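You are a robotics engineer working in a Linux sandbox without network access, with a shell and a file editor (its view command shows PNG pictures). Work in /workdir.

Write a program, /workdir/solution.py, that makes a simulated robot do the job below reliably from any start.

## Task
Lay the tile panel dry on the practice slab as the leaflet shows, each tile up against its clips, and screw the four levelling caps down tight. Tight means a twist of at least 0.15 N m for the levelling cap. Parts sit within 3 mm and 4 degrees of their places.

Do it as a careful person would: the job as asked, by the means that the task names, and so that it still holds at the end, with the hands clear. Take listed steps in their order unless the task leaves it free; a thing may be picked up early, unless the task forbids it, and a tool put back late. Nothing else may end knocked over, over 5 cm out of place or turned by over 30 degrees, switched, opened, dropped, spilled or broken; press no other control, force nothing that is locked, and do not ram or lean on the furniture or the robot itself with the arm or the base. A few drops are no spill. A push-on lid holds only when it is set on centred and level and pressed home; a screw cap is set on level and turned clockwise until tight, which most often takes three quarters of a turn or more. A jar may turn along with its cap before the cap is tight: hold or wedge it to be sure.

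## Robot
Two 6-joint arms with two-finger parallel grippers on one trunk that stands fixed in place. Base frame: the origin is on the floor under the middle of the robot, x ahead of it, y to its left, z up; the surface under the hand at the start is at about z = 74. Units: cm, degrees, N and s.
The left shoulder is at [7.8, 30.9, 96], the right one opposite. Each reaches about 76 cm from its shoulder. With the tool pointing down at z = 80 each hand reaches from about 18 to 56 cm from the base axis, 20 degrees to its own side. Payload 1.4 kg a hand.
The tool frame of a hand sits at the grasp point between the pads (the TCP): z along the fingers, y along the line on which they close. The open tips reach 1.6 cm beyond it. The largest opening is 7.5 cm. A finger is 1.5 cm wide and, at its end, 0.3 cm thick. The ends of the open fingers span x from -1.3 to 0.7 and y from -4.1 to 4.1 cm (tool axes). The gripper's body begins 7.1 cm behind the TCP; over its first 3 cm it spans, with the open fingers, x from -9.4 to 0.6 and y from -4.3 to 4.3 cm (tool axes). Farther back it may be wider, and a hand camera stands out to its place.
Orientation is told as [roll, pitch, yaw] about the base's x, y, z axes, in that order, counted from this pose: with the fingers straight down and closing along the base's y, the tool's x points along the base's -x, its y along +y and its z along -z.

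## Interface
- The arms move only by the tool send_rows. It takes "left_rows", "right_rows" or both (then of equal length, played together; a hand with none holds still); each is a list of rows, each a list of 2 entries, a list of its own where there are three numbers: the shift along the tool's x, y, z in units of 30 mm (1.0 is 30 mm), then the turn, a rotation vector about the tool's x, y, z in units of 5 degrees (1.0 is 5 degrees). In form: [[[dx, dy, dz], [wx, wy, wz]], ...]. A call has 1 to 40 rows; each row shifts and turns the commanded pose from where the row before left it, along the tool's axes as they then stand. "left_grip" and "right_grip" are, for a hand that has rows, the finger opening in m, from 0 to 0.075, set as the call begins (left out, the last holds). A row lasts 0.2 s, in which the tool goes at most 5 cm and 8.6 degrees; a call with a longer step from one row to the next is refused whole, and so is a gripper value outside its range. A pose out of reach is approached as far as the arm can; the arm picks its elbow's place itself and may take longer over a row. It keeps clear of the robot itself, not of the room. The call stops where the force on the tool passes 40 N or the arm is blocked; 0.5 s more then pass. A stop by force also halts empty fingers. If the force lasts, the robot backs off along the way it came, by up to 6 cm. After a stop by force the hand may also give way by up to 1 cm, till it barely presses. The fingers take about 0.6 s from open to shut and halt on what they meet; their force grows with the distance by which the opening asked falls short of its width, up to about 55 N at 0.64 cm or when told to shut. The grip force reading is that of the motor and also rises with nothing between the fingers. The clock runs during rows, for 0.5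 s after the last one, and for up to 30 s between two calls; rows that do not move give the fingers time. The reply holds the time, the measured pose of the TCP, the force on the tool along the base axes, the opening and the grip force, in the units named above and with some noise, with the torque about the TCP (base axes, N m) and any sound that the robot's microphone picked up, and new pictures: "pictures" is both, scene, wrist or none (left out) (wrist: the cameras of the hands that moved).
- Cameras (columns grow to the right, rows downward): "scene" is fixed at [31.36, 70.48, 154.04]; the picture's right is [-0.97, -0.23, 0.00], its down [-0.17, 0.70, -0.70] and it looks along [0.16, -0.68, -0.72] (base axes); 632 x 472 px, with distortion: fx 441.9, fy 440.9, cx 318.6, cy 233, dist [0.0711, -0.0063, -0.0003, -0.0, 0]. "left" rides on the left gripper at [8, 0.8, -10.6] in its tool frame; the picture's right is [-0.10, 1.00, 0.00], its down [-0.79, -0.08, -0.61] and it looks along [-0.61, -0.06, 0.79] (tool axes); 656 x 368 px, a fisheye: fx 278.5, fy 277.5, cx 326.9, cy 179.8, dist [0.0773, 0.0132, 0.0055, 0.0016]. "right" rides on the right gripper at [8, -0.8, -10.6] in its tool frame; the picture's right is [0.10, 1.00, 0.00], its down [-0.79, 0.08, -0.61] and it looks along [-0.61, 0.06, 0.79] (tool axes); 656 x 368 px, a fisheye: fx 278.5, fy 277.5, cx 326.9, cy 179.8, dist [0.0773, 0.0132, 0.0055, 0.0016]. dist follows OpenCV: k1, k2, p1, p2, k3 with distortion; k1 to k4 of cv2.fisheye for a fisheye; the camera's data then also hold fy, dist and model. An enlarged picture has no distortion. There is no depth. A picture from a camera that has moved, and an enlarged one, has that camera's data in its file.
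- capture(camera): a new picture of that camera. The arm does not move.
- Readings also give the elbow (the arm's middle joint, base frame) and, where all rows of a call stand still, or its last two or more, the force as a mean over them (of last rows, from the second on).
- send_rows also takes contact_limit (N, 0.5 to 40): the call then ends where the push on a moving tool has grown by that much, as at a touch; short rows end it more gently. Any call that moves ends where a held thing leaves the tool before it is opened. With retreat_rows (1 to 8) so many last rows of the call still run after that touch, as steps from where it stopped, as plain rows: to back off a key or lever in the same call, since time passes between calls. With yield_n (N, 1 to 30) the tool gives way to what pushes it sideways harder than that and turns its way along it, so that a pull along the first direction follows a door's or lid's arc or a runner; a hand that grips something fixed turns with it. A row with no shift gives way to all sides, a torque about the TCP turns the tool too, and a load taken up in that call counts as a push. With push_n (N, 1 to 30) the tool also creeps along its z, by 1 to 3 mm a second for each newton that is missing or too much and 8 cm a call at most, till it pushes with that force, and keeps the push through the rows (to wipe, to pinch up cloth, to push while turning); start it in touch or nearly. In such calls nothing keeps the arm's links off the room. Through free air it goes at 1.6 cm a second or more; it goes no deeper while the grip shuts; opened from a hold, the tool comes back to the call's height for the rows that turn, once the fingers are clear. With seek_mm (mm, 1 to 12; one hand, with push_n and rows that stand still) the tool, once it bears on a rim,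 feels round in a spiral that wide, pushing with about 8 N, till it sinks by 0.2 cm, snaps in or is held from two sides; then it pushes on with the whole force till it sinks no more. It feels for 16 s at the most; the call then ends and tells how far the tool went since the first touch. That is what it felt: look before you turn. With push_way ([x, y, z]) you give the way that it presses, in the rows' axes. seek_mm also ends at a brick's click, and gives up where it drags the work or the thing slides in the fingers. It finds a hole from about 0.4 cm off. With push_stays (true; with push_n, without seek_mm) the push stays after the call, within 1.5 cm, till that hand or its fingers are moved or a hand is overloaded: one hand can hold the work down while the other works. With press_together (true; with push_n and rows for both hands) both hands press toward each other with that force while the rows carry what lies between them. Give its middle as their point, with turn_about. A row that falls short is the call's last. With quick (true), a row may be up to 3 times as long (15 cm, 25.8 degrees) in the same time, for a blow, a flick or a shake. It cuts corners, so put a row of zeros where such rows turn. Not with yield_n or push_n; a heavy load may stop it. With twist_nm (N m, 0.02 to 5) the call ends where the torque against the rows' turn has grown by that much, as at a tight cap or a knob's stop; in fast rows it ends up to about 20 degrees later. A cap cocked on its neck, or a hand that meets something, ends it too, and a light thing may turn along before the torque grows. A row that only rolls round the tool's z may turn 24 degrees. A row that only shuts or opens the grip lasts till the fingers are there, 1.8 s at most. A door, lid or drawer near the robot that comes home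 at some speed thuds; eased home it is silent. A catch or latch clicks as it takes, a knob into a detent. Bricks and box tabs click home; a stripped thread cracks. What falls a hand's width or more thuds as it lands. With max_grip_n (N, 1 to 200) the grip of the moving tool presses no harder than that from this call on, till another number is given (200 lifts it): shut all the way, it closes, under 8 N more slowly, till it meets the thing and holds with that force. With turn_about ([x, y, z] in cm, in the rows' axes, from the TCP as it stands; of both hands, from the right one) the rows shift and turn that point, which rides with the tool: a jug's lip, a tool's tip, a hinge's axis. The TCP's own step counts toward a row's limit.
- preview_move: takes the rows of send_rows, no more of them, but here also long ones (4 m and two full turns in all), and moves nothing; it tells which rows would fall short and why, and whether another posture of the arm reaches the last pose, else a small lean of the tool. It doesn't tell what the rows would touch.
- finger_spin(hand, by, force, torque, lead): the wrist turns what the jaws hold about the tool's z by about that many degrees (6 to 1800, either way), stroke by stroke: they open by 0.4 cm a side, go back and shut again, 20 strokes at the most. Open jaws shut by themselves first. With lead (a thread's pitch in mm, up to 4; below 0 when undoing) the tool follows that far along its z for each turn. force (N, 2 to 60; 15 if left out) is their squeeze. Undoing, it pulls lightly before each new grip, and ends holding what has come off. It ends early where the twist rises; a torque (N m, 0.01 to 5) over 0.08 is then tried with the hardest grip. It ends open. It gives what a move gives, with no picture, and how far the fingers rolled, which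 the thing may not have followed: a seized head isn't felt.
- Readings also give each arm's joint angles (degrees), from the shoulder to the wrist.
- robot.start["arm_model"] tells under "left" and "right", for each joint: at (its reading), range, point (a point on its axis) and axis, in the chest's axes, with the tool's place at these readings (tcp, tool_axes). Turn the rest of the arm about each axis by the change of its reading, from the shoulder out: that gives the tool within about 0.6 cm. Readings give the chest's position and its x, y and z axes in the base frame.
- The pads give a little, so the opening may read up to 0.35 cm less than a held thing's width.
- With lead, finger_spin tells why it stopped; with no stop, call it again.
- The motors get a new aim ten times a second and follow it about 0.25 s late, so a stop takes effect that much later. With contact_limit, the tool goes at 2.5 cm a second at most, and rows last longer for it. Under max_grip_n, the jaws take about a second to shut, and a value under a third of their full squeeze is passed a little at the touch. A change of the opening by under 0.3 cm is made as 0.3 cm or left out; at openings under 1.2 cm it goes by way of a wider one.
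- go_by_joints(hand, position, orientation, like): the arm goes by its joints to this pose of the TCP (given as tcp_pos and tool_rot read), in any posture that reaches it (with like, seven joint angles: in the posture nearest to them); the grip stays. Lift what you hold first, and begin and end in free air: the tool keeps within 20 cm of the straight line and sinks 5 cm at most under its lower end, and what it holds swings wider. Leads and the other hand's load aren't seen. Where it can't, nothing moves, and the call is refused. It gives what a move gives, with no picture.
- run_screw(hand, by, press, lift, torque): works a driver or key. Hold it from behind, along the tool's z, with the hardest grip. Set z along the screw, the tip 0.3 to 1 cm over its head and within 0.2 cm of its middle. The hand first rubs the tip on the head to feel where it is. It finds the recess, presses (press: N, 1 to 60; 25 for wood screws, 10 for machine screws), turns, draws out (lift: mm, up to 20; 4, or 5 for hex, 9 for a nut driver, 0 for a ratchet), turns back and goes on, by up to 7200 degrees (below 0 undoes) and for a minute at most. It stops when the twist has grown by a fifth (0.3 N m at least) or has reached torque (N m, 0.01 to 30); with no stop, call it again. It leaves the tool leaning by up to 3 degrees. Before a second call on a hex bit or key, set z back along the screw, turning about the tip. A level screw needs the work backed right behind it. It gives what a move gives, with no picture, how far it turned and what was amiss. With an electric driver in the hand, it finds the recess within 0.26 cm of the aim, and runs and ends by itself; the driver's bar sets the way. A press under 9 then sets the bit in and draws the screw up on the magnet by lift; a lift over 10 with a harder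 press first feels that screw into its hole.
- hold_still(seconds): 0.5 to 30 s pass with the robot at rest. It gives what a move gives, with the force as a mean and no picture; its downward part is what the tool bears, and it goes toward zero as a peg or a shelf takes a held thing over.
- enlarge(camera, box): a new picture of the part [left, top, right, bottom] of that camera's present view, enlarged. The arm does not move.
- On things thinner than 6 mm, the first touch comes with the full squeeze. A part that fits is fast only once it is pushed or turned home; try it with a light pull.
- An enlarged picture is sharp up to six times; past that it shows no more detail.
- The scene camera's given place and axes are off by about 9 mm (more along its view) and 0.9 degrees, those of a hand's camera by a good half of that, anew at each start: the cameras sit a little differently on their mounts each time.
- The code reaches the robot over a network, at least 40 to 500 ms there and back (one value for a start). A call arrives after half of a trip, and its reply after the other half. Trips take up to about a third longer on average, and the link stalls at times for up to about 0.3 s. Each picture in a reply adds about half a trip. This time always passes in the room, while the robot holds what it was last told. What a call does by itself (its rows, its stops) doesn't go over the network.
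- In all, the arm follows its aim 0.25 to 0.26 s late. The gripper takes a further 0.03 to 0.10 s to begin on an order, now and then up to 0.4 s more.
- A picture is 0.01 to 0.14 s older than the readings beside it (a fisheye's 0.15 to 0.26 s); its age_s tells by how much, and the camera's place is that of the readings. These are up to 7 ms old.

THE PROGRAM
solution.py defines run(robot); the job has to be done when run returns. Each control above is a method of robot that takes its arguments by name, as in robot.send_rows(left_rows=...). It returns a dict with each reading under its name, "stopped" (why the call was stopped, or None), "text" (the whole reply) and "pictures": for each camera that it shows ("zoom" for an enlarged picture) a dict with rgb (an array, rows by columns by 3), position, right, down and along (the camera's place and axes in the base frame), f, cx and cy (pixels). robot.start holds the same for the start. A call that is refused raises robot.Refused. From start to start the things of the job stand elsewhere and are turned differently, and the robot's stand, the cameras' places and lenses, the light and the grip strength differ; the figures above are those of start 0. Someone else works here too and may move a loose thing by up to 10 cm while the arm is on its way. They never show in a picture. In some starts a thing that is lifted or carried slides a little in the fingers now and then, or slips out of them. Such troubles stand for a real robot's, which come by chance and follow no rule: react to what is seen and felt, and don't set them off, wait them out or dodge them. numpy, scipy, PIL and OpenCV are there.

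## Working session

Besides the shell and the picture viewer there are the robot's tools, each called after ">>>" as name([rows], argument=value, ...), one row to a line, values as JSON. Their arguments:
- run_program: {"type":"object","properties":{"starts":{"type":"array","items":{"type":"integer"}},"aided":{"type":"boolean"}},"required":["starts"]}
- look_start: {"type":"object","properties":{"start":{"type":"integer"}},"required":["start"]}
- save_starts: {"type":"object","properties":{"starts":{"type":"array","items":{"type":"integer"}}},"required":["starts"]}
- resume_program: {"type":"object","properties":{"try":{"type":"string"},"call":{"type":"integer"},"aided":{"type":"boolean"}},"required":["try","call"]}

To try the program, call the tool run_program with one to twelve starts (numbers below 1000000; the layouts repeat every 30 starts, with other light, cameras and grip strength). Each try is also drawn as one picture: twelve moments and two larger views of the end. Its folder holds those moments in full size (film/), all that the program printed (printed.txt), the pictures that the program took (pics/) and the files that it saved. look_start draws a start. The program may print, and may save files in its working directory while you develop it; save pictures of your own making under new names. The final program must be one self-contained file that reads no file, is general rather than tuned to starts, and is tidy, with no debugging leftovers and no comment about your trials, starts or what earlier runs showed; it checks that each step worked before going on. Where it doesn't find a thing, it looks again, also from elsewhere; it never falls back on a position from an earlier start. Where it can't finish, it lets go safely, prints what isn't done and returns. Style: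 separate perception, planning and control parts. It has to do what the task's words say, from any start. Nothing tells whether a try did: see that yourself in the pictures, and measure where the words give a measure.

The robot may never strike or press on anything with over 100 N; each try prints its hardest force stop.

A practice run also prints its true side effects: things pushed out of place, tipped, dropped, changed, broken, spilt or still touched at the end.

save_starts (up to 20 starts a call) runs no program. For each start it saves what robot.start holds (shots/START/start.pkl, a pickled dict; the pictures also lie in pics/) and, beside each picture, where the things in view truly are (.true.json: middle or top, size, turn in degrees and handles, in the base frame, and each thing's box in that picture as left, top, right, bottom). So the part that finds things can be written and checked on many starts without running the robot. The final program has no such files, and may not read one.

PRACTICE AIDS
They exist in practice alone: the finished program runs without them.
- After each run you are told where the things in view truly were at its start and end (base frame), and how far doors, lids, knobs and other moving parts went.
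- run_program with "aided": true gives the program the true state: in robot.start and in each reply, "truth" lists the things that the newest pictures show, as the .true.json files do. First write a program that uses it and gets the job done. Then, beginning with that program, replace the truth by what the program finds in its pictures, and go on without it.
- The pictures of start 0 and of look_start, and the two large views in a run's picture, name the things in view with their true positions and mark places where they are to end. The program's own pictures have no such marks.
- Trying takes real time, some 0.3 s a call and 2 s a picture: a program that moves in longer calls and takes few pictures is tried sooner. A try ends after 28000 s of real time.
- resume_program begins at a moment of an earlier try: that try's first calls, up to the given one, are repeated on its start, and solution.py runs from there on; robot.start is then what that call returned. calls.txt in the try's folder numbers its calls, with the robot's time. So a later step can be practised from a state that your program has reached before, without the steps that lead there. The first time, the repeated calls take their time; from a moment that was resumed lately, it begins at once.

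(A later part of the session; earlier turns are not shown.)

>>> run_program(starts=[60,66,67,69,89,61,65,73,75,77,81,82], aided=true)

```text
start 60: the program ran to its end; ended at 2344 s after 901 calls; force stops 0; side effects: none; picture: runs/018_start60/film.png
truly, at the start (base frame, cm): black brick tile middle [42.3, -33.3, 75.7], turned -1.0 degrees; white brick tile middle [44.3, 30.4, 75.7], turned -1.0 degrees; white brick tile middle [57.1, 38.3, 75.7], turned 1.0 degrees; white brick tile middle [39.3, -42.2, 75.7], turned -36.0 degrees; green brick tile middle [44.4, 38.4, 75.7], turned -1.0 degrees; green brick tile middle [38.7, 19.8, 75.7], turned -86.0 degrees; white brick tile middle [56.9, 22.3, 75.7], turned -3.0 degrees; green brick tile middle [57.0, 30.3, 75.7], turned -1.0 degrees; green brick tile middle [42.1, -25.3, 75.7], turned 3.0 degrees; levelling clip middle [52.3, -24.4, 76.8], turned 1.0 degrees; levelling clip middle [52.4, -30.2, 76.8], turned 1.0 degrees; levelling clip middle [52.5, -35.9, 76.8], turned 1.0 degrees; levelling clip middle [50.8, -44.4, 76.8], turned 74.0 degrees; edge trim middle [61.7, -43.9, 75.9], turned -173.0 degrees; edge trim middle [65.0, -32.8, 75.9], turned 1.0 degrees; levelling cap middle [67.1, 39.1, 76.9], turned -91.0 degrees
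truly, at the end (base frame, cm): black brick tile middle [55.0, -1.0, 76.7], turned 90.0 degrees; white brick tile middle [60.4, -1.0, 76.7], turned -90.0 degrees; white brick tile middle [49.5, -0.9, 76.7], turned -90.0 degrees; white brick tile middle [55.0, -11.4, 76.7], turned 91.0 degrees; green brick tile middle [49.7, 9.5, 76.7], turned -90.0 degrees; green brick tile middle [60.4, 9.3, 76.7], turned -90.0 degrees; white brick tile middle [55.0, 9.4, 76.7], turned -90.0 degrees; green brick tile middle [49.6, -11.3, 76.7], turned -89.0 degrees; green brick tile middle [60.3, -11.5, 76.7], turned 89.0 degrees; edge trim middle [55.1, 15.0, 76.5], turned 90.0 degrees; edge trim middle [55.1, -17.0, 76.5], turned -90.0 degrees; levelling cap middle [52.3, -6.2, 78.9], turned -109.0 degrees; levelling cap middle [52.3, 4.2, 78.9], turned -108.0 degrees; levelling cap middle [57.7, -6.2, 78.9], turned -150.0 degrees; levelling cap middle [57.7, 4.2, 78.9], turned -91.0 degrees; clip board middle [52.0, -33.1, 74.6], turned -89.0 degrees
The panel is laid and its caps are tight.
END #901 t 2343 real 3903 cpu 97

start 66: the program ran to its end; ended at 2998 s after 1227 calls; force stops 0; side effects: none; picture: runs/018_start66/film.png
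truly, at the start (base frame, cm): black brick tile middle [44.3, -28.0, 75.7], turned -2.0 degrees; white brick tile middle [44.3, 36.0, 75.7], turned 0.0 degrees; white brick tile middle [57.0, 44.0, 75.7], turned 2.0 degrees; white brick tile middle [39.5, -39.7, 75.7], turned -122.0 degrees; green brick tile middle [44.3, 44.0, 75.7], turned 0.0 degrees; green brick tile middle [39.1, 26.2, 75.7], turned -93.0 degrees; white brick tile middle [57.0, 28.0, 75.7], turned -2.0 degrees; green brick tile middle [57.0, 36.0, 75.7], turned 0.0 degrees; green brick tile middle [44.3, -20.0, 75.7], turned 2.0 degrees; levelling clip middle [54.5, -19.3, 76.8], turned 0.0 degrees; levelling clip middle [54.5, -25.1, 76.8], turned 0.0 degrees; levelling clip middle [54.5, -30.9, 76.8], turned 0.0 degrees; levelling clip middle [54.5, -36.7, 76.8], turned 0.0 degrees; edge trim middle [61.5, -28.0, 75.9], turned 0.0 degrees; edge trim middle [62.0, -44.2, 74.5], turned 90.0 degrees; levelling cap middle [67.0, 45.0, 76.9], turned -90.0 degrees
truly, at the end (base frame, cm): black brick tile middle [55.0, 4.0, 76.7], turned 90.0 degrees; white brick tile middle [60.4, 4.0, 76.7], turned -90.0 degrees; white brick tile middle [55.0, 14.4, 76.7], turned -90.0 degrees; white brick tile middle [55.1, -6.3, 76.7], turned -89.0 degrees; green brick tile middle [49.7, -6.4, 76.7], turned -89.0 degrees; green brick tile middle [60.4, 14.3, 76.7], turned -90.0 degrees; white brick tile middle [49.6, 4.0, 76.7], turned -90.0 degrees; green brick tile middle [49.7, 14.5, 76.7], turned -90.0 degrees; green brick tile middle [60.3, -6.5, 76.7], turned 90.0 degrees; edge trim middle [55.1, 20.0, 76.5], turned 90.0 degrees; edge trim middle [55.1, -12.0, 76.5], turned -90.0 degrees; levelling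 cap middle [52.3, 9.2, 78.9], turned -140.0 degrees; levelling cap middle [57.7, -1.2, 78.9], turned -103.0 degrees; levelling cap middle [57.7, 9.2, 78.9], turned -114.0 degrees; levelling cap middle [52.3, -1.2, 78.9], turned -151.0 degrees; tile board middle [54.0, 36.0, 74.6], turned -90.0 degrees
The panel is laid and its caps are tight.
END #1227 t 2998 real 4570 cpu 167

start 67: the program ran to its end; ended at 2023 s after 938 calls; force stops 0; side effects: none; picture: runs/018_start67/film.png
truly, at the start (base frame, cm): black brick tile middle [42.6, -32.6, 75.7], turned -2.0 degrees; white brick tile middle [44.3, 31.0, 75.7], turned 0.0 degrees; white brick tile middle [57.0, 39.0, 75.7], turned 2.0 degrees; white brick tile middle [36.6, -43.4, 75.7], turned 127.0 degrees; green brick tile middle [44.3, 39.0, 75.7], turned 0.0 degrees; green brick tile middle [42.3, 24.0, 75.7], turned -4.0 degrees; white brick tile middle [57.0, 23.0, 75.7], turned -2.0 degrees; green brick tile middle [57.0, 31.0, 75.7], turned 0.0 degrees; green brick tile middle [42.6, -24.6, 75.7], turned 2.0 degrees; levelling clip middle [52.8, -24.0, 76.8], turned 0.0 degrees; levelling clip middle [54.1, -29.5, 76.8], turned 87.0 degrees; levelling clip middle [52.7, -35.6, 76.8], turned 0.0 degrees; levelling clip middle [46.6, -43.2, 76.8], turned 10.0 degrees; edge trim middle [62.1, -35.1, 75.9], turned 4.0 degrees; edge trim middle [65.3, -32.8, 75.9], turned 0.0 degrees; levelling cap middle [67.0, 40.0, 76.9], turned -90.0 degrees
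truly, at the end (base frame, cm): black brick tile middle [55.0, -1.0, 76.7], turned 90.0 degrees; white brick tile middle [60.4, -1.0, 76.7], turned -90.0 degrees; white brick tile middle [54.9, 9.4, 76.7], turned -89.0 degrees; white brick tile middle [55.0, -11.3, 76.7], turned -89.0 degrees; green brick tile middle [60.4, 9.4, 76.7], turned -91.0 degrees; green brick tile middle [49.5, 9.4, 76.7], turned -89.0 degrees; white brick tile middle [49.5, -1.0, 76.7], turned -89.0 degrees; green brick tile middle [49.6, -11.3, 76.7], turned -89.0 degrees; green brick tile middle [60.3, -11.4, 76.7], turned -92.0 degrees; edge trim middle [55.1, 15.0, 76.5], turned 90.0 degrees; edge trim middle [55.1, -17.0, 76.5], turned -90.0 degrees; levelling cap middle [52.3, -6.2, 78.9], turned -119.0 degrees; levelling cap middle [57.7, -6.2, 78.9], turned 66.0 degrees; levelling cap middle [52.3, 4.2, 78.9], turned -105.0 degrees; levelling cap middle [57.7, 4.2, 78.9], turned -96.0 degrees; clip board middle [52.3, -32.7, 74.6], turned -90.0 degrees
The panel is laid and its caps are tight.
END #938 t 2023 real 3703 cpu 97

start 69: the program ran to its end; ended at 2393 s after 1118 calls; force stops 0; side effects: none; picture: runs/018_start69/film.png
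truly, at the start (base frame, cm): black brick tile middle [38.3, -45.7, 75.7], turned -1.0 degrees; white brick tile middle [39.1, 19.7, 75.7], turned 2.0 degrees; white brick tile middle [51.5, 28.1, 75.7], turned 4.0 degrees; white brick tile middle [33.2, -53.3, 75.7], turned -7.0 degrees; green brick tile middle [38.8, 27.7, 75.7], turned 2.0 degrees; green brick tile middle [37.5, 11.1, 75.7], turned -4.0 degrees; white brick tile middle [52.0, 12.1, 75.7], turned 0.0 degrees; green brick tile middle [51.8, 20.1, 75.7], turned 2.0 degrees; green brick tile middle [38.1, -37.7, 75.7], turned 3.0 degrees; levelling clip middle [50.4, -35.1, 76.8], turned -62.0 degrees; levelling clip middle [48.4, -42.6, 76.8], turned 1.0 degrees; levelling clip middle [48.5, -48.4, 76.8], turned 1.0 degrees; levelling clip middle [48.6, -54.2, 76.8], turned 1.0 degrees; edge trim middle [55.5, -45.4, 75.9], turned 1.0 degrees; edge trim middle [61.0, -45.3, 75.9], turned 1.0 degrees; levelling cap middle [61.5, 29.4, 76.9], turned -88.0 degrees
truly, at the end (base frame, cm): black brick tile middle [50.0, -11.0, 76.7], turned 90.0 degrees; white brick tile middle [55.4, -11.0, 76.7], turned 90.0 degrees; white brick tile middle [44.5, -11.0, 76.7], turned -88.0 degrees; white brick tile middle [50.0, -0.6, 76.7], turned 90.0 degrees; green brick tile middle [44.7, -0.6, 76.7], turned -91.0 degrees; green brick tile middle [55.3, -21.4, 76.7], turned 90.0 degrees; white brick tile middle [50.1, -21.3, 76.7], turned 91.0 degrees; green brick tile middle [44.7, -21.3, 76.7], turned -89.0 degrees; green brick tile middle [55.3, -0.6, 76.7], turned 91.0 degrees; levelling clip middle [52.7, -16.2, 77.5], turned -93.0 degrees; levelling clip middle [47.3, -16.2, 77.5], turned 88.0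 degrees; edge trim middle [50.1, 5.0, 76.5], turned 90.0 degrees; edge trim middle [50.0, -27.2, 76.6], turned 90.0 degrees; levelling cap middle [52.7, -16.2, 78.9], turned -180.0 degrees; levelling cap middle [52.7, -5.8, 78.9], turned -157.0 degrees; levelling cap middle [47.3, -16.2, 78.9], turned -108.0 degrees
Not done: the edge trim at y = -16 does not seem to sit well.
END #1118 t 2393 real 3970 cpu 180

start 89: the program ran to its end; ended at 2086 s after 916 calls; force stops 0; side effects: none; picture: runs/018_start89/film.png
truly, at the start (base frame, cm): black brick tile middle [39.3, -28.0, 75.7], turned -2.0 degrees; white brick tile middle [38.4, 35.8, 75.7], turned -1.0 degrees; white brick tile middle [51.2, 43.7, 75.7], turned 1.0 degrees; white brick tile middle [40.0, -38.1, 75.7], turned 93.0 degrees; green brick tile middle [33.5, 42.7, 75.7], turned 5.0 degrees; green brick tile middle [38.3, 27.8, 75.7], turned 1.0 degrees; white brick tile middle [51.0, 27.7, 75.7], turned -3.0 degrees; green brick tile middle [51.1, 35.7, 75.7], turned -1.0 degrees; green brick tile middle [39.3, -20.0, 75.7], turned 2.0 degrees; levelling clip middle [49.5, -19.3, 76.8], turned 0.0 degrees; levelling clip middle [49.5, -25.1, 76.8], turned 0.0 degrees; levelling clip middle [50.0, -34.4, 76.8], turned 23.0 degrees; levelling clip middle [49.3, -41.4, 76.1], turned 178.0 degrees; edge trim middle [57.8, -37.8, 75.9], turned 174.0 degrees; edge trim middle [62.0, -28.0, 75.9], turned 0.0 degrees; levelling cap middle [61.2, 44.6, 76.9], turned -91.0 degrees
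truly, at the end (base frame, cm): black brick tile middle [50.0, 4.0, 76.7], turned 90.0 degrees; white brick tile middle [50.0, 14.4, 76.7], turned 90.0 degrees; white brick tile middle [44.5, 4.0, 76.7], turned -89.0 degrees; white brick tile middle [50.0, -6.4, 76.7], turned -90.0 degrees; green brick tile middle [44.6, -6.4, 76.7], turned -91.0 degrees; green brick tile middle [55.3, 14.4, 76.7], turned -89.0 degrees; white brick tile middle [55.4, 3.9, 76.7], turned -90.0 degrees; green brick tile middle [44.7, 14.4, 76.7], turned 89.0 degrees; green brick tile middle [55.3, -6.5, 76.7], turned 90.0 degrees; levelling clip middle [47.3, 9.2, 77.5], turned 89.0 degrees; levelling clip middle [47.3, -1.2, 77.5], turned -91.0 degrees; edge trim middle [50.1, 20.0, 76.5], turned -90.0 degrees; edge trim middle [50.1, -12.0, 76.5], turned -90.0 degrees; levelling cap middle [52.7, 9.2, 78.9], turned -104.0 degrees; levelling cap middle [47.3, 9.2, 78.9], turned -104.0 degrees; levelling cap middle [52.7, -1.2, 78.9], turned 159.0 degrees
The panel is laid and its caps are tight.
END #916 t 2086 real 3516 cpu 111

start 61: the program ran to its end; ended at 1900 s after 897 calls; force stops 0; side effects: none; picture: runs/018_start61/film.png
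truly, at the start (base frame, cm): black brick tile middle [38.8, -28.6, 75.7], turned -4.0 degrees; white brick tile middle [39.6, 35.2, 75.7], turned -1.0 degrees; white brick tile middle [52.5, 42.9, 75.7], turned 1.0 degrees; white brick tile middle [38.5, -36.6, 75.7], turned -4.0 degrees; green brick tile middle [39.8, 43.2, 75.7], turned -1.0 degrees; green brick tile middle [39.4, 27.2, 75.7], turned 1.0 degrees; white brick tile middle [52.1, 26.9, 75.7], turned -3.0 degrees; green brick tile middle [52.3, 34.9, 75.7], turned -1.0 degrees; green brick tile middle [39.1, -20.6, 75.7], turned 0.0 degrees; levelling clip middle [51.0, -18.9, 76.8], turned -3.0 degrees; levelling clip middle [49.1, -26.0, 76.8], turned -2.0 degrees; levelling clip middle [49.9, -32.0, 76.8], turned 113.0 degrees; levelling clip middle [48.9, -39.3, 76.8], turned -126.0 degrees; edge trim middle [56.0, -29.2, 75.9], turned -2.0 degrees; edge trim middle [59.5, -29.2, 75.9], turned -177.0 degrees; levelling cap middle [62.5, 43.7, 76.9], turned -91.0 degrees
truly, at the end (base frame, cm): black brick tile middle [50.0, 4.0, 76.7], turned 90.0 degrees; white brick tile middle [50.0, 14.4, 76.7], turned -90.0 degrees; white brick tile middle [55.4, 4.0, 76.7], turned -90.0 degrees; white brick tile middle [50.0, -6.4, 76.7], turned 90.0 degrees; green brick tile middle [55.4, 14.4, 76.7], turned -90.0 degrees; green brick tile middle [44.7, -6.3, 76.7], turned -90.0 degrees; white brick tile middle [44.6, 4.0, 76.7], turned -89.0 degrees; green brick tile middle [44.7, 14.5, 76.7], turned -91.0 degrees; green brick tile middle [55.4, -6.4, 76.7], turned 90.0 degrees; levelling clip middle [47.3, -1.2, 77.5], turned 89.0 degrees; edge trim middle [50.1, -12.0, 76.5], turned -90.0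 degrees; edge trim middle [50.1, 20.0, 76.5], turned -90.0 degrees; levelling cap middle [47.3, 9.2, 78.9], turned -102.0 degrees; levelling cap middle [47.3, -1.2, 78.9], turned 147.0 degrees; levelling cap middle [52.7, -1.2, 78.9], turned -116.0 degrees; levelling cap middle [52.7, 9.2, 78.9], turned -109.0 degrees
The panel is laid and its caps are tight.
END #897 t 1900 real 3371 cpu 103

start 65: the program ran to its end; ended at 2181 s after 914 calls; force stops 0; side effects: none; picture: runs/018_start65/film.png
truly, at the start (base frame, cm): black brick tile middle [38.2, -34.5, 75.7], turned 3.0 degrees; white brick tile middle [40.8, 30.7, 75.7], turned 0.0 degrees; white brick tile middle [53.6, 38.6, 75.7], turned 2.0 degrees; white brick tile middle [38.9, -42.4, 75.7], turned 3.0 degrees; green brick tile middle [40.9, 38.7, 75.7], turned 0.0 degrees; green brick tile middle [40.7, 22.7, 75.7], turned 2.0 degrees; white brick tile middle [52.2, 20.8, 75.7], turned 177.0 degrees; green brick tile middle [53.5, 30.6, 75.7], turned 0.0 degrees; green brick tile middle [37.5, -26.5, 75.7], turned 7.0 degrees; levelling clip middle [47.9, -23.6, 76.8], turned -36.0 degrees; levelling clip middle [48.1, -30.6, 76.8], turned 5.0 degrees; levelling clip middle [50.2, -35.6, 76.8], turned 58.0 degrees; levelling clip middle [52.2, -44.4, 76.8], turned -165.0 degrees; edge trim middle [55.3, -32.9, 75.9], turned 5.0 degrees; edge trim middle [60.8, -32.4, 75.9], turned 5.0 degrees; levelling cap middle [63.6, 39.5, 76.9], turned -90.0 degrees
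truly, at the end (base frame, cm): black brick tile middle [50.0, -1.0, 76.7], turned 90.0 degrees; white brick tile middle [49.9, 9.4, 76.7], turned -89.0 degrees; white brick tile middle [55.4, -1.1, 76.7], turned -90.0 degrees; white brick tile middle [50.0, -11.3, 76.7], turned 90.0 degrees; green brick tile middle [44.5, -11.3, 76.7], turned -89.0 degrees; green brick tile middle [44.6, 9.5, 76.7], turned -90.0 degrees; white brick tile middle [44.6, -1.0, 76.7], turned 91.0 degrees; green brick tile middle [55.4, 9.3, 76.7], turned -90.0 degrees; green brick tile middle [55.3, -11.5, 76.7], turned 90.0 degrees; edge trim middle [50.1, 15.0, 76.5], turned 90.0 degrees; edge trim middle [50.1, -17.0, 76.5], turned -90.0 degrees; levelling cap middle [47.3, 4.2, 78.9], turned -105.0 degrees; levelling cap middle [47.3, -6.2, 78.9], turned -105.0 degrees; levelling cap middle [52.7, 4.2, 78.9], turned -51.0 degrees; levelling cap middle [52.7, -6.2, 78.9], turned -112.0 degrees; clip board middle [47.9, -33.6, 74.6], turned -85.0 degrees
The panel is laid and its caps are tight.
END #914 t 2181 real 3695 cpu 100

start 73: the program ran to its end; ended at 2340 s after 983 calls; force stops 0; side effects: none; picture: runs/018_start73/film.png
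truly, at the start (base frame, cm): black brick tile middle [37.5, -28.8, 75.7], turned -4.0 degrees; white brick tile middle [39.3, 36.0, 75.7], turned 0.0 degrees; white brick tile middle [52.0, 44.0, 75.7], turned 2.0 degrees; white brick tile middle [33.4, -39.5, 75.7], turned 19.0 degrees; green brick tile middle [39.3, 44.0, 75.7], turned 0.0 degrees; green brick tile middle [39.3, 28.0, 75.7], turned 2.0 degrees; white brick tile middle [52.0, 28.0, 75.7], turned -2.0 degrees; green brick tile middle [52.0, 36.0, 75.7], turned 0.0 degrees; green brick tile middle [37.7, -20.8, 75.7], turned 0.0 degrees; levelling clip middle [51.8, -19.6, 76.8], turned -148.0 degrees; levelling clip middle [47.7, -26.2, 76.8], turned -2.0 degrees; levelling clip middle [47.6, -32.0, 76.8], turned -2.0 degrees; levelling clip middle [43.7, -39.4, 76.8], turned 179.0 degrees; edge trim middle [53.4, -35.4, 75.9], turned -4.0 degrees; edge trim middle [61.0, -36.5, 75.9], turned -4.0 degrees; levelling cap middle [62.0, 45.0, 76.9], turned -90.0 degrees
truly, at the end (base frame, cm): black brick tile middle [50.0, 4.0, 76.7], turned 90.0 degrees; white brick tile middle [49.9, 14.4, 76.7], turned -89.0 degrees; white brick tile middle [44.5, 4.0, 76.7], turned -88.0 degrees; white brick tile middle [49.9, -6.4, 76.7], turned 90.0 degrees; green brick tile middle [55.4, 14.4, 76.7], turned -88.0 degrees; green brick tile middle [44.6, 14.4, 76.7], turned -89.0 degrees; white brick tile middle [55.4, 4.0, 76.7], turned -90.0 degrees; green brick tile middle [55.3, -6.4, 76.7], turned -90.0 degrees; green brick tile middle [44.6, -6.3, 76.7], turned 90.0 degrees; levelling clip middle [52.7, 9.2, 77.5], turned -92.0 degrees; levelling clip middle [47.3, 9.2, 77.5], turned 90.0 degrees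; levelling clip middle [47.3, -1.2, 77.5], turned -92.0 degrees; edge trim middle [50.1, 20.0, 76.5], turned -90.0 degrees; edge trim middle [50.1, -12.0, 76.5], turned 90.0 degrees; levelling cap middle [52.7, 9.2, 78.9], turned -102.0 degrees; levelling cap middle [47.3, 9.2, 78.9], turned -106.0 degrees
The panel is laid and its caps are tight.
END #983 t 2340 real 4006 cpu 131

start 75: the program ran to its end; ended at 2361 s after 1082 calls; force stops 0; side effects: none; picture: runs/018_start75/film.png
truly, at the start (base frame, cm): black brick tile middle [42.4, -27.3, 75.7], turned -4.0 degrees; white brick tile middle [44.3, 36.0, 75.7], turned 0.0 degrees; white brick tile middle [57.0, 44.0, 75.7], turned 2.0 degrees; white brick tile middle [37.8, -37.8, 75.7], turned 83.0 degrees; green brick tile middle [44.3, 44.0, 75.7], turned 0.0 degrees; green brick tile middle [44.3, 28.0, 75.7], turned 2.0 degrees; white brick tile middle [57.0, 28.0, 75.7], turned -2.0 degrees; green brick tile middle [57.0, 36.0, 75.7], turned 0.0 degrees; green brick tile middle [42.7, -19.3, 75.7], turned 0.0 degrees; levelling clip middle [53.0, -19.1, 76.8], turned -2.0 degrees; levelling clip middle [54.4, -25.3, 76.8], turned 164.0 degrees; levelling clip middle [52.5, -30.6, 76.8], turned -2.0 degrees; levelling clip middle [54.7, -37.5, 76.8], turned -114.0 degrees; edge trim middle [59.6, -28.0, 75.9], turned -2.0 degrees; edge trim middle [65.1, -28.3, 75.9], turned -2.0 degrees; levelling cap middle [67.0, 45.0, 76.9], turned -90.0 degrees
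truly, at the end (base frame, cm): black brick tile middle [55.0, 4.0, 76.7], turned 90.0 degrees; white brick tile middle [55.0, 14.4, 76.7], turned -90.0 degrees; white brick tile middle [60.4, 4.0, 76.7], turned -91.0 degrees; white brick tile middle [55.0, -6.4, 76.7], turned -90.0 degrees; green brick tile middle [60.4, 14.3, 76.7], turned -90.0 degrees; green brick tile middle [49.7, 14.4, 76.7], turned -91.0 degrees; white brick tile middle [49.6, 4.0, 76.7], turned -90.0 degrees; green brick tile middle [49.7, -6.4, 76.7], turned -90.0 degrees; green brick tile middle [60.4, -6.4, 76.7], turned 89.0 degrees; levelling clip middle [52.3, 9.2, 77.5], turned -92.0 degrees; edge trim middle [55.1, 20.0, 76.5], turned 90.0 degrees; edge trim middle [54.9, -12.0, 76.5], turned -90.0 degrees; levelling cap middle [57.6, -1.2, 78.9], turned -119.0 degrees; levelling cap middle [57.7, 9.2, 78.9], turned -102.0 degrees; levelling cap middle [52.3, 9.2, 78.9], turned -110.0 degrees; levelling cap middle [52.3, -1.2, 78.9], turned 151.0 degrees
Not done: the edge trim at y = 16 does not seem to sit well.
END #1082 t 2361 real 4133 cpu 128

start 77: the program ran to its end; ended at 1914 s after 935 calls; force stops 0; side effects: none; picture: runs/018_start77/film.png
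truly, at the start (base frame, cm): black brick tile middle [37.1, -43.5, 75.7], turned -178.0 degrees; white brick tile middle [38.8, 20.2, 75.7], turned 0.0 degrees; white brick tile middle [51.4, 28.3, 75.7], turned 2.0 degrees; white brick tile middle [39.0, -52.3, 75.7], turned 0.0 degrees; green brick tile middle [38.7, 28.2, 75.7], turned 0.0 degrees; green brick tile middle [38.8, 12.2, 75.7], turned 2.0 degrees; white brick tile middle [51.5, 12.3, 75.7], turned -2.0 degrees; green brick tile middle [51.5, 20.3, 75.7], turned 0.0 degrees; green brick tile middle [38.6, -36.3, 75.7], turned 4.0 degrees; levelling clip middle [50.9, -34.2, 76.8], turned 116.0 degrees; levelling clip middle [48.9, -41.1, 76.8], turned 2.0 degrees; levelling clip middle [50.8, -47.6, 76.8], turned -47.0 degrees; levelling clip middle [49.2, -52.7, 76.8], turned 2.0 degrees; edge trim middle [56.0, -43.8, 75.9], turned 2.0 degrees; edge trim middle [61.5, -43.7, 75.9], turned 2.0 degrees; levelling cap middle [61.4, 29.3, 76.9], turned -90.0 degrees
truly, at the end (base frame, cm): black brick tile middle [50.0, -11.0, 76.7], turned -90.0 degrees; white brick tile middle [55.4, -11.1, 76.7], turned 90.0 degrees; white brick tile middle [44.5, -11.0, 76.7], turned -88.0 degrees; white brick tile middle [50.0, -0.6, 76.7], turned 90.0 degrees; green brick tile middle [44.6, -0.6, 76.7], turned -90.0 degrees; green brick tile middle [55.3, -21.5, 76.7], turned 90.0 degrees; white brick tile middle [50.0, -21.4, 76.7], turned 90.0 degrees; green brick tile middle [44.6, -21.4, 76.7], turned -89.0 degrees; green brick tile middle [55.3, -0.6, 76.7], turned 91.0 degrees; levelling clip middle [47.3, -16.2, 77.5], turned 88.0 degrees; levelling clip middle [47.3, -5.8, 77.5], turned 89.0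 degrees; edge trim middle [50.1, 5.0, 76.5], turned 90.0 degrees; edge trim middle [50.1, -27.0, 76.5], turned 90.0 degrees; levelling cap middle [47.3, -5.8, 78.9], turned -103.0 degrees; levelling cap middle [52.7, -16.2, 78.9], turned -178.0 degrees; levelling cap middle [47.3, -16.2, 78.9], turned -148.0 degrees
The panel is laid and its caps are tight.
END #935 t 1914 real 3410 cpu 106

start 81: the program ran to its end; ended at 1936 s after 924 calls; force stops 0; side effects: none; picture: runs/018_start81/film.png
truly, at the start (base frame, cm): black brick tile middle [37.9, -22.6, 75.7], turned -1.0 degrees; white brick tile middle [40.1, 39.9, 75.7], turned 1.0 degrees; white brick tile middle [52.5, 48.3, 75.7], turned 3.0 degrees; white brick tile middle [33.3, -29.3, 75.7], turned -177.0 degrees; green brick tile middle [39.8, 47.9, 75.7], turned 1.0 degrees; green brick tile middle [40.3, 31.9, 75.7], turned 3.0 degrees; white brick tile middle [53.0, 32.3, 75.7], turned -1.0 degrees; green brick tile middle [52.8, 40.3, 75.7], turned 1.0 degrees; green brick tile middle [34.1, -14.4, 75.7], turned 2.0 degrees; levelling clip middle [48.0, -13.7, 76.8], turned 1.0 degrees; levelling clip middle [48.1, -19.5, 76.8], turned 1.0 degrees; levelling clip middle [48.2, -25.3, 76.8], turned 1.0 degrees; levelling clip middle [52.0, -33.6, 76.8], turned -160.0 degrees; edge trim middle [55.1, -22.3, 75.9], turned 1.0 degrees; edge trim middle [60.6, -22.2, 75.9], turned 1.0 degrees; levelling cap middle [62.5, 49.5, 76.9], turned -89.0 degrees
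truly, at the end (base frame, cm): black brick tile middle [50.0, 9.0, 76.7], turned 90.0 degrees; white brick tile middle [50.0, -1.3, 76.7], turned -90.0 degrees; white brick tile middle [49.9, 19.4, 76.7], turned -88.0 degrees; white brick tile middle [44.5, 9.1, 76.7], turned -90.0 degrees; green brick tile middle [55.3, 19.5, 76.7], turned -90.0 degrees; green brick tile middle [44.7, -1.4, 76.7], turned -89.0 degrees; white brick tile middle [55.4, 9.0, 76.7], turned -90.0 degrees; green brick tile middle [44.6, 19.4, 76.7], turned -89.0 degrees; green brick tile middle [55.3, -1.4, 76.7], turned 90.0 degrees; edge trim middle [50.1, 25.0, 76.5], turned -90.0 degrees; edge trim middle [50.1, -6.9, 76.5], turned -90.0 degrees; levelling cap middle [47.3, 3.9, 78.9], turned -104.0 degrees; levelling cap middle [47.3, 14.2, 78.9], turned -107.0 degrees; levelling cap middle [52.7, 14.2, 78.9], turned -101.0 degrees; levelling cap middle [52.7, 3.9, 78.9], turned -116.0 degrees; tile board middle [49.8, 40.2, 74.6], turned -89.0 degrees
The panel is laid and its caps are tight.
END #924 t 1936 real 3242 cpu 99

start 82: the program ran to its end; ended at 2944 s after 1150 calls; force stops 0; side effects: none; picture: runs/018_start82/film.png
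truly, at the start (base frame, cm): black brick tile middle [38.2, -38.6, 75.7], turned -3.0 degrees; white brick tile middle [40.4, 25.5, 75.7], turned -1.0 degrees; white brick tile middle [53.2, 33.4, 75.7], turned 1.0 degrees; white brick tile middle [33.4, -48.2, 75.7], turned -25.0 degrees; green brick tile middle [40.5, 33.5, 75.7], turned -1.0 degrees; green brick tile middle [40.3, 17.5, 75.7], turned 1.0 degrees; white brick tile middle [53.0, 17.4, 75.7], turned -3.0 degrees; green brick tile middle [53.1, 25.4, 75.7], turned -1.0 degrees; green brick tile middle [38.4, -30.6, 75.7], turned 1.0 degrees; levelling clip middle [47.1, -28.8, 76.8], turned 117.0 degrees; levelling clip middle [48.4, -35.9, 76.8], turned -1.0 degrees; levelling clip middle [48.3, -41.7, 76.8], turned -1.0 degrees; levelling clip middle [49.9, -49.0, 76.8], turned -150.0 degrees; edge trim middle [55.4, -39.0, 75.9], turned -1.0 degrees; edge trim middle [57.8, -37.0, 75.9], turned -1.0 degrees; levelling cap middle [63.2, 34.3, 76.9], turned -91.0 degrees
truly, at the end (base frame, cm): black brick tile middle [50.0, -6.0, 76.7], turned 90.0 degrees; white brick tile middle [55.4, -6.0, 76.7], turned -89.0 degrees; white brick tile middle [49.9, 4.4, 76.7], turned -89.0 degrees; white brick tile middle [50.1, -16.4, 76.7], turned 91.0 degrees; green brick tile middle [44.7, -16.4, 76.7], turned -90.0 degrees; green brick tile middle [44.7, 4.4, 76.7], turned -90.0 degrees; white brick tile middle [44.6, -6.0, 76.7], turned -90.0 degrees; green brick tile middle [55.3, 4.3, 76.7], turned -89.0 degrees; green brick tile middle [55.3, -16.4, 76.7], turned 89.0 degrees; levelling clip middle [47.3, -11.2, 77.5], turned 88.0 degrees; edge trim middle [50.1, 10.0, 76.5], turned 90.0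 degrees; edge trim middle [50.1, -22.0, 76.5], turned -90.0 degrees; levelling cap middle [52.7, -11.2, 78.9], turned -122.0 degrees; levelling cap middle [52.7, -0.8, 78.9], turned -110.0 degrees; levelling cap middle [47.3, -11.2, 78.9], turned -122.0 degrees; levelling cap middle [47.3, -0.8, 78.9], turned -84.0 degrees
The panel is laid and its caps are tight.
END #1150 t 2943 real 4379 cpu 119
```

```bash
cd /workdir/dev; cat lib2.py t57.py t62.py; ls ../runs/018_start69; grep -c . ../runs/018_*/log.txt
```

```text
exec(open('/workdir/dev/lib.py').read())
KINDS={k.name:k for k in STOCK}
def looks(run):
    """the looks of a run, with the notes that follow them"""
    R=records(run);o=[];pics=[]
    for e in R:
        if e[0]=='note':
            n=e[1]
            if n.get('tag')=='look':o.append(dict(n,n=e[2],pics=pics[-n['nv']:],notes=[]))
            elif o and e[2]==o[-1]['n']:o[-1]['notes'].append(n)
        elif e[0] not in('refused','start'):pics+=list(e[2]['pictures'].values())
    return o
def mklook(d):
    l=Look([View(dict(p,rgb=cv2.imread(p['file'])[...,::-1].copy()),d['grey']) for p in d['pics']],d['eye'],d['tool'],d['w'],d['ok'])
    l.parts=[Part(KINDS[k],p,spread_of(.1,1),1,pl) for k,p,pl in d['parts']];return l
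def show(run,ns,out,view=-1,cols=3,sc=.6,dots=True):
    L=looks(run);ims=[]
    for n in ns:
        d=min(L,key=lambda d:abs(d['n']-n));l=mklook(d);v=l.views[view];im=img(v)
        for t in d['notes']:
            if 'pose' in t and dots:drawres(im,KINDS[t['kind']],t['pose'],l,v,[p for p in l.parts if norm(p.pose[:3,3]-t['pose'][:3,3])>1.5])
        im=im[::-1,::-1].copy();cv2.putText(im,str(d['n']),(5,25),0,.9,(255,255,0),2);ims.append(im)
    mont(ims,cols,out,sc)
import json
KN={'black brick tile':BLACK,'white brick tile':WHITE,'green brick tile':GREEN,'levelling clip':CLIP,'edge trim':TRIM,'levelling cap':CAP}
def things(s):return json.load(open(glob.glob(f'/workdir/shots/{s%30}/pics/*scene.true.json')[0]))['things']
def slab_at(s):
    c=[t for t in things(s) if 'cap' in t['name']][0]['centre'];return np.array([c[0]-12,c[1]-41,76.2])
def true_parts(s):
    S=slab_at(s);o=[]
    for t in things(s):
        k=KN[t['name']];h={'tile':1.0,'clip':3.2,'trim':1.3,'cap':3.4}[k.sort]
        p=Part(k,flat_pose(np.array(t['centre'])-S-UP*h/2,t['yaw']+90));p.tilt=t['tilt'];p.t=t;o.append(p)
    return o
def truths(run):
    o={}
    for e in records(run):
        if e[0] not in('note','refused') and e[2].get('truth'):o[e[2]['_n']]=[t for t in e[2]['truth'] if t['name'] in KN]
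    return o
def slab_of(run):
    s=int(run.split('start')[1])%30;return np.array(SL[s]+(76.2,))
SL={1:(50,4),3:(50,4),6:(55,4),8:(50,-11),9:(50,-11),11:(45,4),12:(55,9),14:(45,-11),16:(45,-1),19:(50,-6),26:(55,-6),28:(50,4),0:(55,-1),2:(55,-6),4:(50,-1),7:(55,-1),10:(55,-6),18:(50,4),20:(50,-6),25:(50,-1),29:(50,4),24:(45,4)}
H={'tile':1.0,'clip':3.2,'trim':1.3,'cap':3.4}
def tparts(T,S):
    o=[]
    for t in T:
        k=KN[t['name']];p=Part(k,flat_pose(np.array(t['centre'])-S-UP*H[k.sort]/2,t['yaw']+90),spread_of(.1,1));p.tilt=t['tilt'];o.append(p)
    return o
def tlooks(run):
    TR=truths(run);S=slab_of(run);L=looks(run)
    for d in L:
        T=TR.get(d['n']-d['nv']+1) or TR.get(d['n']) or [];d['true']=tparts(T,S)
    return L
def desc(T):
    y=T[:3,1];return f'{T[:3,3].round(1)} yaw{math.degrees(math.atan2(-y[0],y[1])):.0f} t{math.degrees(math.asin(-T[2,0])):.0f} r{math.degrees(math.asin(y[2])):.0f}'
exec(open('/workdir/dev/lib2.py').read())
# history of the true pose of the thing of a sort near a place: t57.py RUN word x y [radius]
run,word,x,y=sys.argv[1],sys.argv[2],float(sys.argv[3]),float(sys.argv[4]);r=float(sys.argv[5]) if len(sys.argv)>5 else 2;S=slab_of(run);last=None
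for n,T in truths(run).items():
    for t in T:
        c=np.array(t['centre'])-S
        if word in t['name'] and norm(c[:2]-(x,y))<r:
            k=(tuple(c.round(2)),t['yaw'],t['tilt'])
            if k!=last:print(n,c,t['yaw'],t['tilt'])
            last=k
exec(open('/workdir/dev/lib2.py').read())
# per run: greatest rise and twist of each clip once the caps are being tightened
import re
for run in sorted(glob.glob(f'/workdir/runs/{sys.argv[1]}_*')):
    run=os.path.basename(run);TR=truths(run);S=slab_of(run);log=open(f'/workdir/runs/{run}/log.txt').read();m=re.search(r'#(\d+) tighten',log)
    if not m:continue
    o={}
    for n,T in TR.items():
        if n>int(m[1]):
            for t in T:
                if 'clip' in t['name']:
                    c=np.array(t['centre'])-S;k=(int(np.sign(c[0])),int(np.sign(c[1])));o.setdefault(k,[]).append((c[2],abs(wrap(t['yaw'],90)),t['tilt']))
    print(run,'  '.join('z %.1f/%.1f yaw %d/%d tilt %d'%(np.max(v,0)[0],v[-1][0],np.max(v,0)[1],v[-1][1],np.max(v,0)[2]) for v in o.values()))
calls.txt
film
film.png
log.txt
pics
printed.txt
rec.pkl
solution.py
../runs/018_start60/log.txt:470
../runs/018_start61/log.txt:459
../runs/018_start65/log.txt:460
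../runs/018_start66/log.txt:665
../runs/018_start67/log.txt:491
../runs/018_start69/log.txt:619
../runs/018_start73/log.txt:519
../runs/018_start75/log.txt:578
../runs/018_start77/log.txt:493
../runs/018_start81/log.txt:520
../runs/018_start82/log.txt:562
../runs/018_start89/log.txt:489
```

```bash
cd /workdir; for s in 60 66 67 69 89 61 65 73 75 77 81 82; do echo "== $s"; grep -n "STOPPED\|NOT SEATED\|no pick\|looking for\|no part\|loosen\|SLID\|refused\|far off" runs/018_start$s/log.txt | cut -c1-150 | head -24; done
```

```text
== 60
115:   #221 grip True SLID [ 0.62 -0.   -0.67  0.77 -1.94  0.94] True
216:   #383 grip True SLID [-0.13  0.01  0.1  -0.12  0.27 -0.26] True
== 66
23:   #82 grip True SLID [ 0.25 -0.19  0.78  0.96 -4.06 -0.95] True
120:#216 the edge trim at y = -16: no pick after the approach False
121:#216 looking for edge trim [  6.48 -48.22  -1.25]
131:   #233 grip True SLID [ 0.77  0.02 -0.36  0.05 -0.17  0.06] True
141:#257 the edge trim at y = -16: no pick after the approach True
144:#260 the edge trim at y = -16: no pick after the approach False
145:#260 looking for edge trim [-1.6   5.16  2.34]
195:#341 looking for levelling clip [ -0.44 -28.98   0.57]
254:   #441 grip True SLID [-0.33  0.05  0.34 -0.2   0.01  0.03] True
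261:   #452 grip True SLID [ 1.04 -0.07 -0.92  1.52 -2.67  1.1 ] True
388:   #666 grip True SLID [-0.21 -0.06  0.19 -0.12  0.33 -0.06] True
437:   #759 grip True SLID [ 0.02  0.01  0.06  0.35  2.01 -0.52] True
487:#849 the cap at x = -3, y = -5: no pick after the approach True
512:   far off [ 0.61  0.47  0.81  1.03 -1.28  0.03]
525:#916 NOT SEATED the white tile in the far row at y = 0 False
554:#966 no pick for the white tile in the far row at y = 0 [ 5.77 -0.06  1.13] 0.30346308308408787
== 67
191:   #339 grip True SLID [-0.05 -0.01  0.09 -0.16  0.03  0.05] True
394:   far off [ 0.68  0.18  0.85  0.49 -1.72 -0.11]
== 69
167:   #292 grip True SLID [ 0.02  0.01  0.   -0.28 -0.09 -0.11] True
187:   #319 grip True SLID [-0.36  0.01  0.48 -0.22 -1.24  0.35] True
283:   #489 grip True SLID [-0.04 -0.04  0.13  0.08 -0.57  0.03] True
293:#502 looking for levelling cap [17.45 23.02 -0.07]
353:#617 the green tile in the near row at y = 10: no pick after the approach False
354:#617 looking for green tile [-11.19  38.74  -0.41]
385:#677 the cap at x = 3, y = -5: no pick after the approach True
547:#1009 NOT SEATED the edge trim at y = -16 False
565:#1037 no pick for the edge trim at y = -16 [  0.01 -16.09   0.42] 15.886583405538506
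569:#1046 NOT SEATED the edge trim at y = -16 False
571:#1046 no pick for the edge trim at y = -16 [  0.01 -16.08   0.41] 17.867158593881335
575:#1055 NOT SEATED the edge trim at y = -16 False
577:#1055 no pick for the edge trim at y = -16 [ -0.   -16.1    0.51] 71.86721964744308
581:#1065 NOT SEATED the edge trim at y = -16 False
587:#1071 no pick for the edge trim at y = -16 [ -0.   -16.1    0.51] 71.8894931005772
== 89
116:#227 STOPPED in serve: stopped in row 7 (right hand): the held thing left the tool; the commanded pose is now the measured one
117:#230 looking for black tile [ -9.93 -31.94   2.7 ]
167:   #301 grip True SLID [ 0.    0.   -0.    0.06  0.06 -0.02] True
197:#357 STOPPED in serve: stopped in row 6 (left hand): the held thing left the tool; the commanded pose is now the measured one
198:#360 looking for white tile [ 5.2  28.35  4.7 ]
226:#407 STOPPED in serve: stopped in row 7 (left hand): the held thing left the tool; the commanded pose is now the measured one
227:#410 looking for green tile [-4.75 34.49  4.4 ]
237:#426 STOPPED in serve: stopped in row 7 (left hand): the held thing left the tool; the commanded pose is now the measured one
238:#429 looking for green tile [-2.96 20.18  3.82]
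296:   #526 grip True SLID [-0.02  0.    0.3   0.04 -0.9   0.1 ] True
== 61
177:   #317 grip True SLID [ 0.24  0.01  0.44 -0.43 -1.25  0.22] True
209:   #379 grip True SLID [ 0.13  0.   -0.11 -0.03 -0.61  0.02] True
217:   #388 grip True SLID [-0.12  0.01  0.05  0.06  0.51 -0.01] True
297:   #550 grip True SLID [ 0.17  0.    0.21 -0.08 -0.56 -0.01] True
== 65
224:   #401 grip True SLID [-0.08  0.08 -0.16 -0.89 -1.84 -1.05] True
266:   far off [ 0.77 -0.52  0.59 -1.1  -1.28  0.03]
301:#558 the cap at x = 3, y = 5: no pick after the approach False
302:#558 looking for levelling cap [13.42 28.53  0.76]
310:   far off [ 0.85  0.03  0.56 -0.8  -1.16  0.38]
337:   far off [ 0.71 -0.56  0.72 -1.23 -1.16  0.18]
430:#851 STOPPED in screw: out of reach
== 73
36:   #106 grip True SLID [ 0.04  0.08  0.48 -0.39 -0.15  0.77] False
169:   #301 grip True SLID [-0.2   0.01  0.06  0.06  1.78 -0.02] True
305:#544 the green tile in the near row at y = -10: no pick after the approach False
306:#544 looking for green tile [-12.04 -25.3   -0.23]
419:   far off [ 0.51 -0.17  0.95 -0.65 -1.48  0.23]
== 75
174:   #309 grip True SLID [-0.59  0.01  1.18 -0.09  0.34 -0.3 ] True
210:   #367 grip True SLID [ 0.02 -0.    0.01 -0.16 -0.09  0.19] True
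402:#695 NOT SEATED the white tile in the near row at y = 0 False
417:#726 NOT SEATED the edge trim at y = 16 False
428:   far off [-0.36  0.41 -1.09  1.07  1.13  0.08]
439:#767 no pick for the edge trim at y = 16 [ 0.06 15.78  0.36] 21.272521325293518
443:#778 NOT SEATED the edge trim at y = 16 False
445:#778 no pick for the edge trim at y = 16 [ 0.05 15.77  0.33] 20.12857883941774
449:#787 NOT SEATED the edge trim at y = 16 False
455:#793 no pick for the edge trim at y = 16 [ 0.06 15.77  0.33] 20.442845884254478
459:#803 NOT SEATED the edge trim at y = 16 False
461:#803 no pick for the edge trim at y = 16 [ 0.06 15.78  0.34] 20.307876238306424
463:#803 no pick for the white tile in the near row at y = 0 [-5.33 -0.33  0.54] 0.7894898886046426
== 77
21:   far off [ 0.65 -0.24  0.74 -0.28 -1.49 -0.28]
225:   #384 grip True SLID [ 0.   -0.    0.01 -0.    0.04 -0.04] True
276:   #473 grip True SLID [-0.08 -0.    0.09 -0.19 -0.09 -0.05] False
313:   #553 grip True SLID [ 0.12  0.01 -0.08 -0.05 -0.09  0.03] True
314:   #556 grip True SLID [-0.13 -0.    0.09  0.18  0.52  0.01] True
== 81
6:   #51 grip True SLID [ 0.05 -0.02 -0.08  0.12  0.14  0.16] False
180:   #304 grip True SLID [-0.02  0.    0.02 -0.11 -0.03  0.06] True
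206:   #340 grip True SLID [-0.02 -0.    0.04  0.08 -0.03 -0.05] True
258:   #414 grip True SLID [ 0.06 -0.    0.03  0.05 -0.46  0.02] True
366:   #613 grip True SLID [ 0.09  0.02 -0.1  -0.05 -0.21 -0.02] True
== 82
1:   far off [-0.82  0.5  -0.43  1.24  1.52 -0.4 ]
8:   far off [-0.5  -0.59 -0.99 -1.3   1.05  0.02]
442:#880 loosen the cap at x = -3, y = -5
506:#1023 loosen the cap at x = -3, y = 5
```

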